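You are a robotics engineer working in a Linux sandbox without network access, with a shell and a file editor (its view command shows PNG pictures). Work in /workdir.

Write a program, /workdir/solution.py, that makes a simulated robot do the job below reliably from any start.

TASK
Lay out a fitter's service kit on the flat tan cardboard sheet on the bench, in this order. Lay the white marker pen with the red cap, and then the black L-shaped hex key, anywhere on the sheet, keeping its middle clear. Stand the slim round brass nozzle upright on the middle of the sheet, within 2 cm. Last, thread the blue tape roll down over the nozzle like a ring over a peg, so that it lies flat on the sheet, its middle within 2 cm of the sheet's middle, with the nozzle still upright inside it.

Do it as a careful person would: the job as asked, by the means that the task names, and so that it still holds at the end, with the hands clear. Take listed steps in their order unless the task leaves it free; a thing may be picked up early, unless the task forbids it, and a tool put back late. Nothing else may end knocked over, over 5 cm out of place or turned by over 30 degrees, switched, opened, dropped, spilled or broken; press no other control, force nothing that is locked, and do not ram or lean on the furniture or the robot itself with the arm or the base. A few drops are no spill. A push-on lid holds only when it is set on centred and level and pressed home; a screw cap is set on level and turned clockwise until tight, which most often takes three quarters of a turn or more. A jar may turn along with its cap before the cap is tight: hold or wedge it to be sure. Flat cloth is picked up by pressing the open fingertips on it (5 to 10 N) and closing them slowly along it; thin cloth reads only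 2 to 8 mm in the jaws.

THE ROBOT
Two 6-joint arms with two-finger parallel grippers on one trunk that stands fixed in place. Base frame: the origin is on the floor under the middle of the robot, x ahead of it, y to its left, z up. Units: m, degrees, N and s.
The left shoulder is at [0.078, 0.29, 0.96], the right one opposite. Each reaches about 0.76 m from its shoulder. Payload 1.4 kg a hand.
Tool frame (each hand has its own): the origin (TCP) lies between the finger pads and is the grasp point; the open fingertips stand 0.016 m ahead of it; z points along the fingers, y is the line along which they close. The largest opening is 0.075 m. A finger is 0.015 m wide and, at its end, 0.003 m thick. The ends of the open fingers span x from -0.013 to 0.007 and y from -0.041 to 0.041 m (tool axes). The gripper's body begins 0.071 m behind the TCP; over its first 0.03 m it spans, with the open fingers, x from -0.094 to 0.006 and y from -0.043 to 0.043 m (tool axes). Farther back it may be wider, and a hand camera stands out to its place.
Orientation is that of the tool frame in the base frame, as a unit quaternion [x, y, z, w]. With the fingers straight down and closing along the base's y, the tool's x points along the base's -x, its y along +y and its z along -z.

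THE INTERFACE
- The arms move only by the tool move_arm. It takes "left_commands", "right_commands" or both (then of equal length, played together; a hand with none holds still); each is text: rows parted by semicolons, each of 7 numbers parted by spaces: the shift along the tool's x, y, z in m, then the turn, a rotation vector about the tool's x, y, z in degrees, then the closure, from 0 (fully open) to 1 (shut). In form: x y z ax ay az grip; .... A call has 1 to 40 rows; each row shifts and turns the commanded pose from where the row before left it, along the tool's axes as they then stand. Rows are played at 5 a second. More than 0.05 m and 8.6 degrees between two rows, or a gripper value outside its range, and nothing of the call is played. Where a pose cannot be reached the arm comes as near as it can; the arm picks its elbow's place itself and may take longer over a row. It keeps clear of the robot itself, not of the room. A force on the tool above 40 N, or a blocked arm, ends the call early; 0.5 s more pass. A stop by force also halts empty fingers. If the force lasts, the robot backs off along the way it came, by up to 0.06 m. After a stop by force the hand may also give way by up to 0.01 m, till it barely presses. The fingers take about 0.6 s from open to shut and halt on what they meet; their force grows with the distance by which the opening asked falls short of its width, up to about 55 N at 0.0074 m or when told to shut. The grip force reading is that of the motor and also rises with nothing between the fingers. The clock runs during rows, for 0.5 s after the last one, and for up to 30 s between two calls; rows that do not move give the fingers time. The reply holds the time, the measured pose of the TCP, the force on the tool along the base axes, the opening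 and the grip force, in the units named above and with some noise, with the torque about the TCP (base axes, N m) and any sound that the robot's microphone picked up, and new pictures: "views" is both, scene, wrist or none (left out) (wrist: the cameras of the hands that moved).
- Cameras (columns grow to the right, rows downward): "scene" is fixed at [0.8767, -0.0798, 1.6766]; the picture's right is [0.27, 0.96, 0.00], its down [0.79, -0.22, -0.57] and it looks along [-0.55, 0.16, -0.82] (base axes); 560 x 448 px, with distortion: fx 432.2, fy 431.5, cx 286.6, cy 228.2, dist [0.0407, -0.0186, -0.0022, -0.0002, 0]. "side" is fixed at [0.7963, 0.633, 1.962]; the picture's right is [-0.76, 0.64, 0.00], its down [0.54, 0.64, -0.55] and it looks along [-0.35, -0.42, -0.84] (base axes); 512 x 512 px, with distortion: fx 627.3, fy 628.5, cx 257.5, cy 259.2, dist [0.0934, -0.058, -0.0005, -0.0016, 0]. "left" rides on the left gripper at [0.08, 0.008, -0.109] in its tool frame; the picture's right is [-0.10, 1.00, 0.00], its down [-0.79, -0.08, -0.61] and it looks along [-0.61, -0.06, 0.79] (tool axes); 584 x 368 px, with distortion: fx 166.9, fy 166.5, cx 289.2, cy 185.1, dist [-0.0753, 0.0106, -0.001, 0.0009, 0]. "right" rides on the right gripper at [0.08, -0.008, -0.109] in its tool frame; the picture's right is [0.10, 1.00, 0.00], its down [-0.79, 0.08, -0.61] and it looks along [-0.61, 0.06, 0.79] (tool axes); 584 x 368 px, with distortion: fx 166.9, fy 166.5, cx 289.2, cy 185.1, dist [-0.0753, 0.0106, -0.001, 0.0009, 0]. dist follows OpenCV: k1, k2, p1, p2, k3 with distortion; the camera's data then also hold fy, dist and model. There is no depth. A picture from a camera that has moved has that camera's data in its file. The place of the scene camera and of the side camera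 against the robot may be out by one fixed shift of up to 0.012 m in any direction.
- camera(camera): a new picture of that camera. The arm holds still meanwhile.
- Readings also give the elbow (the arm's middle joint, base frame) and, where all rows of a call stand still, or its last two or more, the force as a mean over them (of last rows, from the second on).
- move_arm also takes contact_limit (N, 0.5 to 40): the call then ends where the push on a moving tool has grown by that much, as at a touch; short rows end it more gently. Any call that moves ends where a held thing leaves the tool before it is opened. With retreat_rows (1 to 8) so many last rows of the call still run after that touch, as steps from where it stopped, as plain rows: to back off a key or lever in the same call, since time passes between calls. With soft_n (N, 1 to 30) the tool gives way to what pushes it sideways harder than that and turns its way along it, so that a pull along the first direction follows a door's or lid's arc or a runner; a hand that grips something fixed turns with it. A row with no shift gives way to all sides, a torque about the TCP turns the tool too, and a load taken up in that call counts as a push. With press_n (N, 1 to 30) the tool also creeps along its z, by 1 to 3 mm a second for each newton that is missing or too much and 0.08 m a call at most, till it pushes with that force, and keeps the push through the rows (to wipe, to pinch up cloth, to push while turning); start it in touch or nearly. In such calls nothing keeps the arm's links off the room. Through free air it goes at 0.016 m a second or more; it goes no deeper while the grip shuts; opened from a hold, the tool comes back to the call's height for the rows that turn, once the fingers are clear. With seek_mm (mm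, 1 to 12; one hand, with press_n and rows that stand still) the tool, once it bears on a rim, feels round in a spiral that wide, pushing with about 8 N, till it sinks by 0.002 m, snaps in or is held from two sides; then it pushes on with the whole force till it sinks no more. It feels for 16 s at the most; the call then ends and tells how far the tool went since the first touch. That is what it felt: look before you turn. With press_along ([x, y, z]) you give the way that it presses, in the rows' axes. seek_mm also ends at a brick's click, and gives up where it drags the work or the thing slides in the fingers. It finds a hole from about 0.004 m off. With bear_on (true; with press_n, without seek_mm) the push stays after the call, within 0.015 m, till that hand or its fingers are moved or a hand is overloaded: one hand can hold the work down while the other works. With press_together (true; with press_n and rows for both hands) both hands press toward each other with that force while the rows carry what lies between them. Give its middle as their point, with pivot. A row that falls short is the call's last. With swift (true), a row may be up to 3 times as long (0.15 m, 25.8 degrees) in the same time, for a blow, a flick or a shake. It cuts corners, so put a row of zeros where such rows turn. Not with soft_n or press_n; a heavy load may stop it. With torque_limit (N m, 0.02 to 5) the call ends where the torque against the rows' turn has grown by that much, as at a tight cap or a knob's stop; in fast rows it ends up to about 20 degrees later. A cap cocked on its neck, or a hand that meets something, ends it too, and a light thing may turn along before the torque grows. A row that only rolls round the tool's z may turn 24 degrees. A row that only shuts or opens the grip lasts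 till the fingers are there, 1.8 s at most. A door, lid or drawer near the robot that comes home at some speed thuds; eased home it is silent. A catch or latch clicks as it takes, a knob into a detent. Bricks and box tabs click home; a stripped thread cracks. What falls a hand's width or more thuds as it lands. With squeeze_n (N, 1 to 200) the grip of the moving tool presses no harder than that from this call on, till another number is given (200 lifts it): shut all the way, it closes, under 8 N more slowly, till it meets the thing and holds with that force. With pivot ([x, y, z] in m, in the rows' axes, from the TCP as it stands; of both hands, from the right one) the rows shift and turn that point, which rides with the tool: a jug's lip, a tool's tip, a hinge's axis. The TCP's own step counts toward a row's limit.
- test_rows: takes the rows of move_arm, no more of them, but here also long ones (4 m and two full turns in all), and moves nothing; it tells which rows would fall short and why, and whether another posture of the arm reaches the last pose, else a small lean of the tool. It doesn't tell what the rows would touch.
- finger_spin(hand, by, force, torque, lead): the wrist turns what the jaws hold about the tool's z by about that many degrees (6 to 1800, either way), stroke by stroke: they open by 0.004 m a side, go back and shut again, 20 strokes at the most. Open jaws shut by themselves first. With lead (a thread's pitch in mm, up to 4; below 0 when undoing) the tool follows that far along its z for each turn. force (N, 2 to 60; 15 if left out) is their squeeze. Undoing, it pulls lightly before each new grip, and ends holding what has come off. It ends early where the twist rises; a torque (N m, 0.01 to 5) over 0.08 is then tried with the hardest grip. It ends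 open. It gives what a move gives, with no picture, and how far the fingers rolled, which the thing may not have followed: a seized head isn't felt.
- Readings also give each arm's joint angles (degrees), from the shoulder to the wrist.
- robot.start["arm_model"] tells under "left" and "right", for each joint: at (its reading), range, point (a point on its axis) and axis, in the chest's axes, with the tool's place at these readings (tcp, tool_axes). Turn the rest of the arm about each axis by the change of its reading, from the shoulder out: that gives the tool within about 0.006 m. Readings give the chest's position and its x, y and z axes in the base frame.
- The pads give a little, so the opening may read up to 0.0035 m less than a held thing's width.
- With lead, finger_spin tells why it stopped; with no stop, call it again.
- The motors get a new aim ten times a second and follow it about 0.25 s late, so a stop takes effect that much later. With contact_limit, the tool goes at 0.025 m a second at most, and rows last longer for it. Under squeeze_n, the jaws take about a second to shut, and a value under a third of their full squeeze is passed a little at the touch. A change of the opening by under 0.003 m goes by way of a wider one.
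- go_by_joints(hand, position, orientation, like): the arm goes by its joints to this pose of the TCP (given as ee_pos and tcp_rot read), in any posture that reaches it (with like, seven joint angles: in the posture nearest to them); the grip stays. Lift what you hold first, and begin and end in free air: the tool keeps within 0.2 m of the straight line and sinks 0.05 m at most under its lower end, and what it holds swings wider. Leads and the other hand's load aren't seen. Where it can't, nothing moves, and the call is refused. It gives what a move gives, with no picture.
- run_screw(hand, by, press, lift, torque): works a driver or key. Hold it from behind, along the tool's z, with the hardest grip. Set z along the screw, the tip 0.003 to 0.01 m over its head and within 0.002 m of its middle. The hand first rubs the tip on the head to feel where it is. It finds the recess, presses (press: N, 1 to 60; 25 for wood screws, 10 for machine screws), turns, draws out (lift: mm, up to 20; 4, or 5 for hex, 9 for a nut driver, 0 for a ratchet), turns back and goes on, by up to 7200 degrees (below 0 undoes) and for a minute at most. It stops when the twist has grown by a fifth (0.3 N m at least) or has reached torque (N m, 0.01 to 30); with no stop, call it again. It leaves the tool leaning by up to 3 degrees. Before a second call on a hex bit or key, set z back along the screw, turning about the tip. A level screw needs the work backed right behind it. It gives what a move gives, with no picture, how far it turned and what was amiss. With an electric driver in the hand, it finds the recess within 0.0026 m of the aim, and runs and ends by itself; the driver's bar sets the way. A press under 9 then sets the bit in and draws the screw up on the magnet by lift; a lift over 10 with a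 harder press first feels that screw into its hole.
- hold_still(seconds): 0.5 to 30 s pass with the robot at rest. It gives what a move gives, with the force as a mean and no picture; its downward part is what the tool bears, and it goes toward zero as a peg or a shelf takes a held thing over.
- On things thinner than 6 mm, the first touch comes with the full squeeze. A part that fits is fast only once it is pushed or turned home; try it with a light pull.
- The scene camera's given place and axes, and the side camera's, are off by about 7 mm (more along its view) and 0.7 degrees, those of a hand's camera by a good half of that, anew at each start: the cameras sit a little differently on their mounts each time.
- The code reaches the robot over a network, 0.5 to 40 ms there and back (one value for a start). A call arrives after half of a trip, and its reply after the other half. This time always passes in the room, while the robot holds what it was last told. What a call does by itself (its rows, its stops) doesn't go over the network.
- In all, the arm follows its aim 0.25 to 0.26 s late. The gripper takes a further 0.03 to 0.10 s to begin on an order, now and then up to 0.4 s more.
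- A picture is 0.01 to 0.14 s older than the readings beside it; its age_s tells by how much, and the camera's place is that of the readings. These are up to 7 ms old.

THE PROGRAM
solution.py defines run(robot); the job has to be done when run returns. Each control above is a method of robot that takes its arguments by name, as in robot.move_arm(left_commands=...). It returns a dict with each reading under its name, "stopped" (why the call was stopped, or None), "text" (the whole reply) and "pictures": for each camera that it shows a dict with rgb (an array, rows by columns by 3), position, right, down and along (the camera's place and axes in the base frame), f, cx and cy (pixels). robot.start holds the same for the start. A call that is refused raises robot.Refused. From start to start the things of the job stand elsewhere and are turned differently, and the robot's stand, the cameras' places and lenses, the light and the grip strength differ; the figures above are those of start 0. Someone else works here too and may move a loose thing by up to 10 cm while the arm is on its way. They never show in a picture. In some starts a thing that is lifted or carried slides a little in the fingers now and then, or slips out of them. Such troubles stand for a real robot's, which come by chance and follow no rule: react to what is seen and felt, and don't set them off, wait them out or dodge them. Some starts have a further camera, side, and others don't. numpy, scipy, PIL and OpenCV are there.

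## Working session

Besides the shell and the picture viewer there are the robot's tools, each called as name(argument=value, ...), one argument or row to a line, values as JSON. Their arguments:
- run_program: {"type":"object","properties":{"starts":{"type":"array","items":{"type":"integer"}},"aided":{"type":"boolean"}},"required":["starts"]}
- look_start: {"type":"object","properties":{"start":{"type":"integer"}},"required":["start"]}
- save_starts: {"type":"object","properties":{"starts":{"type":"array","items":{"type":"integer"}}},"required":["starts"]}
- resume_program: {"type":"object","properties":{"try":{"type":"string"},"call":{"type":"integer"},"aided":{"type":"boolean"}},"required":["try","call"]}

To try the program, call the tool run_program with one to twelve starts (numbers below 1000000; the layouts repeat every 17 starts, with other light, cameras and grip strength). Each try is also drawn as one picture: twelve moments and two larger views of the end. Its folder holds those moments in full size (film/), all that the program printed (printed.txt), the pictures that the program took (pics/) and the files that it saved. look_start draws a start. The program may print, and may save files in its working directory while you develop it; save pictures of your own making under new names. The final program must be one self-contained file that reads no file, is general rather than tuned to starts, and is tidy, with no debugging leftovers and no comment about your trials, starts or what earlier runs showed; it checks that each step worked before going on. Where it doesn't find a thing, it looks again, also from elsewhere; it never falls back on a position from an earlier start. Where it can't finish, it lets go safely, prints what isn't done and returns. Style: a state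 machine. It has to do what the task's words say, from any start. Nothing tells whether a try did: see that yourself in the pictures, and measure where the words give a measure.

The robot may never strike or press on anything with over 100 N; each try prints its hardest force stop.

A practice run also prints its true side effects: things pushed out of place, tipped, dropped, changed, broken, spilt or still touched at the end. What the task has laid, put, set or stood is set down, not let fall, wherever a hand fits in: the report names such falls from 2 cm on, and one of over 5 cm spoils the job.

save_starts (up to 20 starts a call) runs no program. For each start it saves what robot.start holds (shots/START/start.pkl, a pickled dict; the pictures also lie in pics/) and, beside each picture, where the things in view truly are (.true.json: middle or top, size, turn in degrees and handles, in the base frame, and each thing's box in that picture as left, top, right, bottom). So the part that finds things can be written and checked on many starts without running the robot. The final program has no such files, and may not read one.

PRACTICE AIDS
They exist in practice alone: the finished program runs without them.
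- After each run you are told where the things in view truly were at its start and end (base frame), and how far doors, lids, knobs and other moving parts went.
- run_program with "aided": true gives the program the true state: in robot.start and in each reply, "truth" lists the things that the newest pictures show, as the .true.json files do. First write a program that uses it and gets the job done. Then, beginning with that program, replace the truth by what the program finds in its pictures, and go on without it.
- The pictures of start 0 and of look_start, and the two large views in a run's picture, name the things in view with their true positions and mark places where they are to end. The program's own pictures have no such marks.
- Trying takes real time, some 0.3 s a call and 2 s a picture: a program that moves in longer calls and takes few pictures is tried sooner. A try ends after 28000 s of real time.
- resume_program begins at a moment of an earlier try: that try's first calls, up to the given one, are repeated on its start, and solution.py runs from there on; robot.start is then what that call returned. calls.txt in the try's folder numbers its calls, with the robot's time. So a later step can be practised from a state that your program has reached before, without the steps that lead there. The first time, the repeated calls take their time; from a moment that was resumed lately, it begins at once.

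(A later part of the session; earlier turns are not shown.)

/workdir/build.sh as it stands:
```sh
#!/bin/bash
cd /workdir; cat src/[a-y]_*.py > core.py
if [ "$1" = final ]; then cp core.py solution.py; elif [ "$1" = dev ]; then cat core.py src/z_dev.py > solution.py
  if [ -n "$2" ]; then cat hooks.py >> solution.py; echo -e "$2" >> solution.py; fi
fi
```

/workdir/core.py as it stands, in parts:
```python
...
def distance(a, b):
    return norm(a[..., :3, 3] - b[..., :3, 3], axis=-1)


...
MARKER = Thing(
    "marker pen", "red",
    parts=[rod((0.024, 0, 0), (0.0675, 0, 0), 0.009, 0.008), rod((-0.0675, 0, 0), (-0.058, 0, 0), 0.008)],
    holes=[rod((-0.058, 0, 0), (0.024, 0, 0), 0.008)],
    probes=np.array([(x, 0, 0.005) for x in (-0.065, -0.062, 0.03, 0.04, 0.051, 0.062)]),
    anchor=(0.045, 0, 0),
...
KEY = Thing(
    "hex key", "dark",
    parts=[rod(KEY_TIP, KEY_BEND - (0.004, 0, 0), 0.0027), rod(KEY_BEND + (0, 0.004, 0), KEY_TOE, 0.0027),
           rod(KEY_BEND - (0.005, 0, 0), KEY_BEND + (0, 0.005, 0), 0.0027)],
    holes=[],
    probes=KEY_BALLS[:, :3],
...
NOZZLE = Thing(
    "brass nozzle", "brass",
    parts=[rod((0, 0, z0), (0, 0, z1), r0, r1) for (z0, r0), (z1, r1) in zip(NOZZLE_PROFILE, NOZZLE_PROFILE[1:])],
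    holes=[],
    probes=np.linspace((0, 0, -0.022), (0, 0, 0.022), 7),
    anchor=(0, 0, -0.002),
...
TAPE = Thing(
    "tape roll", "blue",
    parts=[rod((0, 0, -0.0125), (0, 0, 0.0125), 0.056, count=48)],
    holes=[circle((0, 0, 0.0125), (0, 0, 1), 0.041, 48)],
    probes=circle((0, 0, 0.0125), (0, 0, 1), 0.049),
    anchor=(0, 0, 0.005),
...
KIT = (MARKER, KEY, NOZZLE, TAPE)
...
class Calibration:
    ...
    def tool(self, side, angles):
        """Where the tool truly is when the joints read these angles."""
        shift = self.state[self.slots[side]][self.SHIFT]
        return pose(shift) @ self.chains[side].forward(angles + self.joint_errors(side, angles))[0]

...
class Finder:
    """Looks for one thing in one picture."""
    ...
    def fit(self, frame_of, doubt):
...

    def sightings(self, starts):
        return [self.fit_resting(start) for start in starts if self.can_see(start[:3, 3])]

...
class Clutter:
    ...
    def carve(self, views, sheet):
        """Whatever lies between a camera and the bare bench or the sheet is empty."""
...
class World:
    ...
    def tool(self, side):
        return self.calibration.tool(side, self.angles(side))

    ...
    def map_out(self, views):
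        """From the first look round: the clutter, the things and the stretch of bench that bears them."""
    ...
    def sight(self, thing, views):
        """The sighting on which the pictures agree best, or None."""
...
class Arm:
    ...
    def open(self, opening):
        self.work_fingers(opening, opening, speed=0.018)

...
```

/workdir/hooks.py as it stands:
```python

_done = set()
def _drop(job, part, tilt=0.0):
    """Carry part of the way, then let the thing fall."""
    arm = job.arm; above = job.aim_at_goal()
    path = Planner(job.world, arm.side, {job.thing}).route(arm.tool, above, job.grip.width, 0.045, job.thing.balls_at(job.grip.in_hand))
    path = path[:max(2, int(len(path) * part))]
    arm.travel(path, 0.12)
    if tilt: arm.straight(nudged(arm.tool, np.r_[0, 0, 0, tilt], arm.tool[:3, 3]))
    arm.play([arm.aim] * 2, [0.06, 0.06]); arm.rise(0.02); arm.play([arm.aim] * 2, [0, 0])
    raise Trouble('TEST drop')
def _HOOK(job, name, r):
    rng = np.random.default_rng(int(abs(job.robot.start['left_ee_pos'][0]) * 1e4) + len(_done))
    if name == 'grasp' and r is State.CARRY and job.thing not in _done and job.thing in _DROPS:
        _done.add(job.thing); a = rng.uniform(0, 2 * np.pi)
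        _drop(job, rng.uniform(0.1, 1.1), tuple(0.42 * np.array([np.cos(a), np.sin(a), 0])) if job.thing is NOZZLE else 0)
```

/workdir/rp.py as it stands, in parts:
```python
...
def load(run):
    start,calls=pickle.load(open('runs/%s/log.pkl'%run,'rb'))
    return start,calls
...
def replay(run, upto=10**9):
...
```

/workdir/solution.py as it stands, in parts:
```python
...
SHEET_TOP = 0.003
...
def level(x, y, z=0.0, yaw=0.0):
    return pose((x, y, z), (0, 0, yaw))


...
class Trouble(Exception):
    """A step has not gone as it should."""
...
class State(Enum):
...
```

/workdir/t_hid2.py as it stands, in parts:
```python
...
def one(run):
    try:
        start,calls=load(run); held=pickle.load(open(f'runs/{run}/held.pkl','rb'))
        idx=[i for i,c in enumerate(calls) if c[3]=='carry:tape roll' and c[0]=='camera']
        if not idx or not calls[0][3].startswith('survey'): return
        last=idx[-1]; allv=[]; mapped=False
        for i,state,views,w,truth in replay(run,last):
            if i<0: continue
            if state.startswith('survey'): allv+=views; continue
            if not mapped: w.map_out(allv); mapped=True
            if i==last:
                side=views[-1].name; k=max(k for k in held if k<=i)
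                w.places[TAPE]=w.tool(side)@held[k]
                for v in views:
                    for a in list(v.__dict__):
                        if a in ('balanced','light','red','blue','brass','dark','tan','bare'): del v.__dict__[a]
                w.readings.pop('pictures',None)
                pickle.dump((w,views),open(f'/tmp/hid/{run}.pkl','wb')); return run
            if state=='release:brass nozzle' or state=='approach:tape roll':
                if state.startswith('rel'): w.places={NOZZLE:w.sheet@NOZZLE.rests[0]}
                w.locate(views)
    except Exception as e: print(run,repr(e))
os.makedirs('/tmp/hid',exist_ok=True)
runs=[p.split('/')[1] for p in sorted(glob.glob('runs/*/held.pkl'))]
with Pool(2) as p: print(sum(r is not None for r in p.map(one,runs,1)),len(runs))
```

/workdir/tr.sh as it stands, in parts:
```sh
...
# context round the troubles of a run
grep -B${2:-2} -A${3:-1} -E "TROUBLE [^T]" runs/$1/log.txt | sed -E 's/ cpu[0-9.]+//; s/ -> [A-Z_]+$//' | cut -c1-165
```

View /workdir/crops.png

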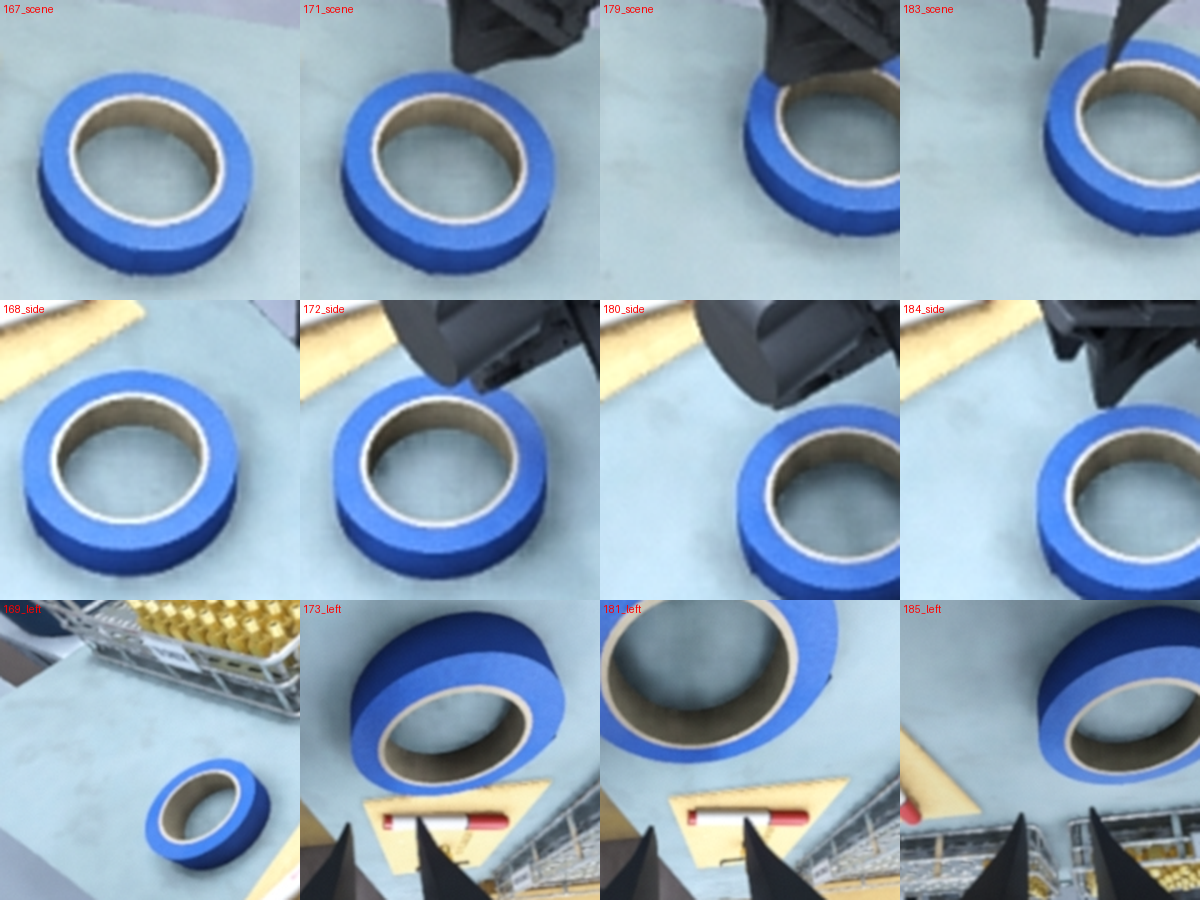

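```bash
cd /workdir && cat > t_reg.py <<'EOF'
import glob, core, final_022 as old, types, collections
from rp import *
from multiprocessing import Pool
newfit=core.Finder.fit; oldfit=types.FunctionType(old.Finder.fit.__code__,core.__dict__)
def one(run):
    out=[]; n=0
    try:
        start,calls=load(run); held=pickle.load(open(f'runs/{run}/held.pkl','rb'))
        if not calls[0][3].startswith('survey'): return 0,[]
        allv=[]; mapped=False
        for i,state,views,w,truth in replay(run):
            if i<0: continue
            if state.startswith('survey'): allv+=views; continue
            st,name=state.split(':'); th=next(t for t in KIT if t.name==name) if name else None
            jobs=[(views,st)]
            if not mapped: w.clutter.carve(allv,w.sheet); jobs.insert(0,(allv,'survey'))
            for vs,s in jobs:
                if s in ('descend','grasp'): continue
                but=None
                if s=='carry': w.places[th]=w.tool(vs[-1].name)@held[max(k for k in held if k<=i)]; but=th
                if s in ('release','recover'): w.places.pop(th,None)
                for t in (TAPE,MARKER,NOZZLE,KEY):
                    if t is but: continue
                    core.Finder.fit=oldfit; a=w.sight(t,vs); core.Finder.fit=newfit; b=w.sight(t,vs); n+=1
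                    known=t in w.places
                    if (a is None)!=(b is None) or (a and distance(a.frame,b.frame)>0.004):
                        f=lambda x: 'none' if x is None else '%s l%.2f v%.2f moved %s'%(x.view.name,x.likeness,x.visible,'%.0f'%(1000*distance(x.frame,w.places[t])) if known else 'new')
                        out.append(f'{run} #{i} {s} {t.name[:3]}: {f(a)} -> {f(b)}')
                    if b: w.places[t]=b.frame
                if s=='survey': w.map_out(allv); mapped=True
    except Exception as e: out.append(run+' '+repr(e)[:100])
    return n,out
runs=[p.split('/')[1] for p in sorted(glob.glob('runs/*/held.pkl')) if p[5:8]>='014']
with Pool(2) as p: R=p.map(one,runs,1)
print(len(runs),'runs',sum(r[0] for r in R),'sightings',sum(len(r[1]) for r in R),'differ')
for r in R:
    for l in r[1]: print(l)
EOF
OMP_NUM_THREADS=1 OPENBLAS_NUM_THREADS=1 python3 t_reg.py 2>&1 | cut -c1-200 | head -60
```

```text
38 runs 3285 sightings 4 differ
014_start21 #275 recover tap: right l0.87 v0.81 moved new -> none
015_start72 #169 recover hex: right l0.99 v0.77 moved new -> scene l0.95 v1.00 moved new
015_start77 #201 recover mar: left l0.97 v0.67 moved 5 -> none
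015_start77 #212 approach tap: right l0.80 v0.94 moved 26 -> none
```

```bash
cd /workdir && ./build.sh dev && cat >> solution.py <<'EOF'
_once = []
def _HOOK(job, name, r):
    if name == 'carry' and job.thing is TAPE and r is State.SET_DOWN and not job.detour and not _once:
        _once.append(1); w = job.world
        w.places[NOZZLE] = level(*w.places[NOZZLE][:2, 3], SHEET_TOP, 0.3) @ level(0.013, 0) @ NOZZLE.rests[1]
        raise Trouble('TEST wrong belief')
EOF
```

```text
(no output)
```

run_program(
  starts=[223606,214,220],
  aided=true,
)

```text
start 223606: the program ran to its end; ended at 217 s after 187 calls; force stops 0; side effects: none; picture: runs/026_start223606/film.png
truly, at the start (base frame, m): marker pen middle [0.376, 0.429, 0.769], turned -82.0 degrees; corrugated layer pad middle [0.422, -0.039, 0.761], turned 5.0 degrees; hex key middle [0.361, -0.371, 0.762], turned -58.0 degrees; brass nozzle middle [0.353, -0.234, 0.785], turned -61.0 degrees; masking tape middle [0.351, 0.217, 0.772], turned 84.0 degrees; brass fitting middle [0.61, 0.122, 0.807], turned -26.0 degrees; brass fitting middle [0.609, 0.086, 0.807], turned -139.0 degrees; brass fitting middle [0.61, 0.228, 0.807], turned 157.0 degrees; brass fitting middle [0.609, 0.264, 0.807], turned -80.0 degrees; brass fitting middle [0.646, 0.123, 0.807], turned -150.0 degrees; brass fitting middle [0.647, 0.086, 0.807], turned 159.0 degrees; brass fitting middle [0.61, 0.301, 0.807], turned 157.0 degrees; brass fitting middle [0.646, 0.227, 0.807], turned 28.0 degrees; brass fitting middle [0.646, 0.264, 0.807], turned 85.0 degrees; brass fitting middle [0.609, 0.338, 0.807], turned 160.0 degrees; brass fitting middle [0.683, 0.122, 0.807], turned 160.0 degrees
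truly, at the end (base frame, m): marker pen middle [0.409, 0.071, 0.772], turned -160.0 degrees; corrugated layer pad middle [0.422, -0.039, 0.761], turned 5.0 degrees; hex key middle [0.422, -0.135, 0.765], turned -26.0 degrees; brass nozzle middle [0.42, -0.042, 0.788], turned -59.0 degrees; masking tape middle [0.414, -0.035, 0.775], turned 30.0 degrees; bench carton front flap middle [0.554, -0.475, 0.84], turned to 258.0 degrees (shut 0.0, open 240.0); brass fitting middle [0.609, 0.448, 0.807], turned 161.0 degrees; brass fitting middle [0.609, 0.411, 0.807], turned 40.0 degrees; brass fitting middle [0.61, 0.485, 0.807], turned 90.0 degrees; brass fitting middle [0.61, 0.375, 0.807], turned 164.0 degrees; brass fitting middle [0.609, 0.338, 0.807], turned 160.0 degrees; brass fitting middle [0.61, 0.301, 0.807], turned 157.0 degrees; brass fitting middle [0.646, 0.448, 0.807], turned 156.0 degrees; brass fitting middle [0.646, 0.411, 0.807], turned 42.0 degrees; brass fitting middle [0.646, 0.486, 0.807], turned -33.0 degrees; brass fitting middle [0.609, 0.264, 0.807], turned -80.0 degrees
truly, parts that move: bench carton front flap turns from 0 (shut) to 240 (open) degrees: 258 at the start, 258 to 258 on the way, 258 at the end; bench carton left flap turns from 0 (shut) to 240 (open) degrees: 255 at the start, 255 to 255 on the way, 255 at the end; bench carton right flap turns from 0 (shut) to 240 (open) degrees: 255 at the start, 255 to 255 on the way, 255 at the end
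CARRY: TEST wrong belief
The kit is laid out.

start 214: the program ran to its end; ended at 212 s after 187 calls; force stops 0; side effects: none; picture: runs/026_start214/film.png
truly, at the start (base frame, m): marker pen middle [0.338, 0.372, 0.769], turned 76.0 degrees; corrugated layer pad middle [0.459, -0.121, 0.761], turned -179.0 degrees; hex key middle [0.421, -0.477, 0.762], turned -99.0 degrees; brass nozzle middle [0.504, -0.412, 0.785], turned 26.0 degrees; masking tape middle [0.445, 0.155, 0.772], turned 175.0 degrees; brass fitting middle [0.609, 0.398, 0.807], turned 161.0 degrees; brass fitting middle [0.61, 0.435, 0.807], turned 90.0 degrees; brass fitting middle [0.609, 0.361, 0.807], turned 40.0 degrees; brass fitting middle [0.61, 0.325, 0.807], turned 164.0 degrees; bench carton front flap middle [0.554, -0.525, 0.84], turned to 258.0 degrees (shut 0.0, open 240.0); brass fitting middle [0.609, 0.288, 0.807], turned 160.0 degrees; brass fitting middle [0.646, 0.398, 0.807], turned 156.0 degrees; brass fitting middle [0.646, 0.436, 0.807], turned -33.0 degrees; brass fitting middle [0.61, 0.251, 0.807], turned 157.0 degrees; brass fitting middle [0.646, 0.361, 0.807], turned 42.0 degrees; brass fitting middle [0.647, 0.324, 0.807], turned 20.0 degrees
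truly, at the end (base frame, m): marker pen middle [0.454, -0.01, 0.772], turned 15.0 degrees; corrugated layer pad middle [0.459, -0.121, 0.761], turned -179.0 degrees; hex key middle [0.457, -0.218, 0.765], turned -29.0 degrees; brass nozzle middle [0.458, -0.118, 0.788], turned 27.0 degrees; masking tape middle [0.463, -0.123, 0.775], turned -156.0 degrees; bench carton front flap middle [0.554, -0.525, 0.84], turned to 258.0 degrees (shut 0.0, open 240.0); brass fitting middle [0.61, 0.435, 0.807], turned 90.0 degrees; brass fitting middle [0.609, 0.398, 0.807], turned 161.0 degrees; brass fitting middle [0.609, 0.361, 0.807], turned 40.0 degrees; brass fitting middle [0.61, 0.325, 0.807], turned 164.0 degrees; brass fitting middle [0.609, 0.288, 0.807], turned 160.0 degrees; brass fitting middle [0.646, 0.436, 0.807], turned -33.0 degrees; brass fitting middle [0.646, 0.398, 0.807], turned 156.0 degrees; brass fitting middle [0.646, 0.361, 0.807], turned 42.0 degrees; brass fitting middle [0.61, 0.251, 0.807], turned 157.0 degrees; brass fitting middle [0.647, 0.324, 0.807], turned 20.0 degrees
truly, parts that move: bench carton front flap turns from 0 (shut) to 240 (open) degrees: 258 at the start, 258 to 258 on the way, 258 at the end; bench carton left flap turns from 0 (shut) to 240 (open) degrees: 255 at the start, 255 to 255 on the way, 255 at the end; bench carton right flap turns from 0 (shut) to 240 (open) degrees: 255 at the start, 255 to 255 on the way, 255 at the end
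CARRY: TEST wrong belief
The kit is laid out.

start 220: the program ran to its end; ended at 223 s after 194 calls; force stops 0; side effects: none; picture: runs/026_start220/film.png
truly, at the start (base frame, m): marker pen middle [0.51, 0.274, 0.769], turned 159.0 degrees; corrugated layer pad middle [0.52, -0.1, 0.761], turned 0.0 degrees; hex key middle [0.469, -0.332, 0.762], turned -130.0 degrees; brass nozzle middle [0.629, -0.401, 0.785], turned 86.0 degrees; masking tape middle [0.48, 0.148, 0.772], turned -169.0 degrees; brass fitting middle [0.71, 0.072, 0.807], turned -26.0 degrees; brass fitting middle [0.709, 0.036, 0.807], turned -139.0 degrees; brass fitting middle [0.71, 0.178, 0.807], turned 157.0 degrees; brass fitting middle [0.709, 0.214, 0.807], turned -80.0 degrees; brass fitting middle [0.71, 0.251, 0.807], turned 157.0 degrees
truly, at the end (base frame, m): marker pen middle [0.516, 0.012, 0.772], turned 165.0 degrees; corrugated layer pad middle [0.52, -0.1, 0.761], turned 0.0 degrees; hex key middle [0.529, -0.222, 0.765], turned 180.0 degrees; brass nozzle middle [0.524, -0.101, 0.788], turned 88.0 degrees; masking tape middle [0.523, -0.095, 0.775], turned -134.0 degrees; bench carton front flap middle [0.654, -0.525, 0.84], turned to 258.0 degrees (shut 0.0, open 240.0)
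truly, parts that move: bench carton front flap turns from 0 (shut) to 240 (open) degrees: 258 at the start, 258 to 258 on the way, 258 at the end; bench carton left flap turns from 0 (shut) to 240 (open) degrees: 255 at the start, 255 to 255 on the way, 255 at the end; bench carton right flap turns from 0 (shut) to 240 (open) degrees: 255 at the start, 255 to 255 on the way, 255 at the end
CARRY: TEST wrong belief
The kit is laid out.
```

```bash
cd /workdir && for s in 223606 214 220; do echo == $s; grep -A14 "TEST" runs/026_start$s/log.txt | sed -E 's/ cpu[0-9.]+//' | cut -c1-60; done
```

```text
== 223606
#133 162s carry tap l tool(377 -9 99 h45 t35 r1) off[-3.  1.
#133 162s recover tap l at(415 -37 91 y45 t1) TRUE(412 -39 9
#137 166s carry tap l tool(373 253 62 h40 t35 r1) off[-1.  1
#145 175s set_down tap l tool(374 252 18 h40 t35 r0) off[ 0.
#152 181s release tap l at(405 218 12 y49 t0) sheet(422 -38 
#152 181s plan tap l target(366 244 22 h49 t20 r0) open 0.03
#156 184s approach tap l at(405 219 12 y49 t0) TRUE(405 218 
#159 188s descend tap l at(405 218 12 y49 t0) TRUE(405 218 1
#162 192s grasp tap l tool(365 246 65 h49 t20 r0) off[-1.  1
#166 195s carry tap l tool(399 8 100 h16 t20 r0) off[-3.  2.
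#173 204s set_down tap l tool(400 7 24 h15 t20 r0) off[-2.  
#181 211s release tap l at(416 -34 16 y11 t0) sheet(422 -38 
#187 217s inspect  l sheet(421 -39 3 y5 t0)tap(412 -34 16 y2
== 214
#131 155s carry tap r tool(439 -167 106 h-9 t35 r-0) off[-0.
#131 155s recover tap r at(453 -122 97 y171 t0) TRUE(454 -12
#135 159s carry tap r tool(430 -429 61 h-0 t34 r-0) off[-3. 
#144 169s set_down tap r tool(434 -427 22 h0 t36 r0) off[ 1.
#151 175s release tap r at(437 -381 12 y-171 t0) sheet(454 -
#151 175s plan tap r target(439 -428 22 h9 t20 r0) open 0.03
#155 179s approach tap r at(437 -381 12 y-171 t0) TRUE(441 -
#158 183s descend tap r at(438 -382 12 y-171 t0) TRUE(441 -3
#161 187s grasp tap r tool(439 -430 63 h9 t20 r-0) off[-0. -
#165 190s carry tap r tool(466 -170 101 h21 t20 r-0) off[-0.
#173 200s set_down tap r tool(470 -166 22 h21 t21 r-0) off[ 
#181 207s release tap r at(459 -121 16 y-162 t0) sheet(454 -
#187 212s inspect  r sheet(454 -121 3 y1 t0)tap(458 -122 16 
== 220
#134 161s carry tap l tool(468 -93 97 h-90 t30 r-1) off[-1. 
#134 161s recover tap l at(515 -98 88 y90 t1) TRUE(517 -92 9
#138 165s carry tap l tool(483 155 58 h-100 t30 r-0) off[-1.
#147 175s set_down tap l tool(484 154 19 h-100 t30 r-0) off[
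#154 181s release tap l at(530 140 12 y79 t0) sheet(517 -100
#154 181s plan tap l target(575 154 22 h-81 t35 r0) open 0.0
#158 185s approach tap l at(532 141 12 y-81 t0) TRUE(533 143
#161 189s descend tap l at(531 141 12 y-81 t0) TRUE(533 143 
#165 193s grasp tap l tool(576 154 62 h-81 t35 r-1) off[-0. 
#169 197s carry tap l tool(553 -63 102 h-50 t35 r0) off[-1. 
#182 211s set_down tap l tool(554 -65 22 h-50 t35 r0) off[ 0
#188 216s release tap l at(520 -98 16 y-25 t0) sheet(517 -10
#194 223s inspect  l sheet(517 -100 3 y-0 t0)tap(519 -95 16 
```

```bash
cd /workdir && ./build.sh final && cp solution.py final_027.py && diff final_022.py solution.py; grep -n -i "pickle\|_HOOK\|TEST\|truth\| open(" solution.py; python3 -m py_compile solution.py && echo compiled
```

```text
695a696,698
>     def probe(self, image, frame):
>         return self.view.sample(image, apply(frame, self.thing.probes))
> 
699,702c702,706
<         probes = apply(frame, thing.probes)
<         in_view = view.sample(self.valid, probes)
<         lacking = np.mean(in_view & (view.sample(self.spread, probes) < 0.04))
<         return Sighting(frame, likeness * ramp(lacking, 0.8, 0.2), min(visible, in_view.mean()), view)
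---
>         in_view = self.probe(self.valid, frame)
>         lacking = np.mean(in_view & (self.probe(self.spread, frame) < 0.04))
>         # A fit that strays out of hiding has still not seen the place where it began.
>         visible = min(visible, in_view.mean(), self.probe(self.valid, frame_of(np.zeros(len(doubt)))).mean())
>         return Sighting(frame, likeness * ramp(lacking, 0.8, 0.2), visible, view)
1086c1090,1092
<             sweep[:, 2, 3] += least_height - lowest(sweep, load)
---
>             # The load sinks only once it is well away from what it hung over.
>             kept_height = lowest(start, load) * ramp(norm((line - line[0])[:, :2], axis=1), 0.16, 0.09)
>             sweep[:, 2, 3] += np.maximum(least_height, kept_height) - lowest(sweep, load)
732:        beyond = np.array([cv2.pointPolygonTest(outline, pixel, True) < -2 for pixel in view.project(ring)])
1298:    def open(self, opening):
compiled
```

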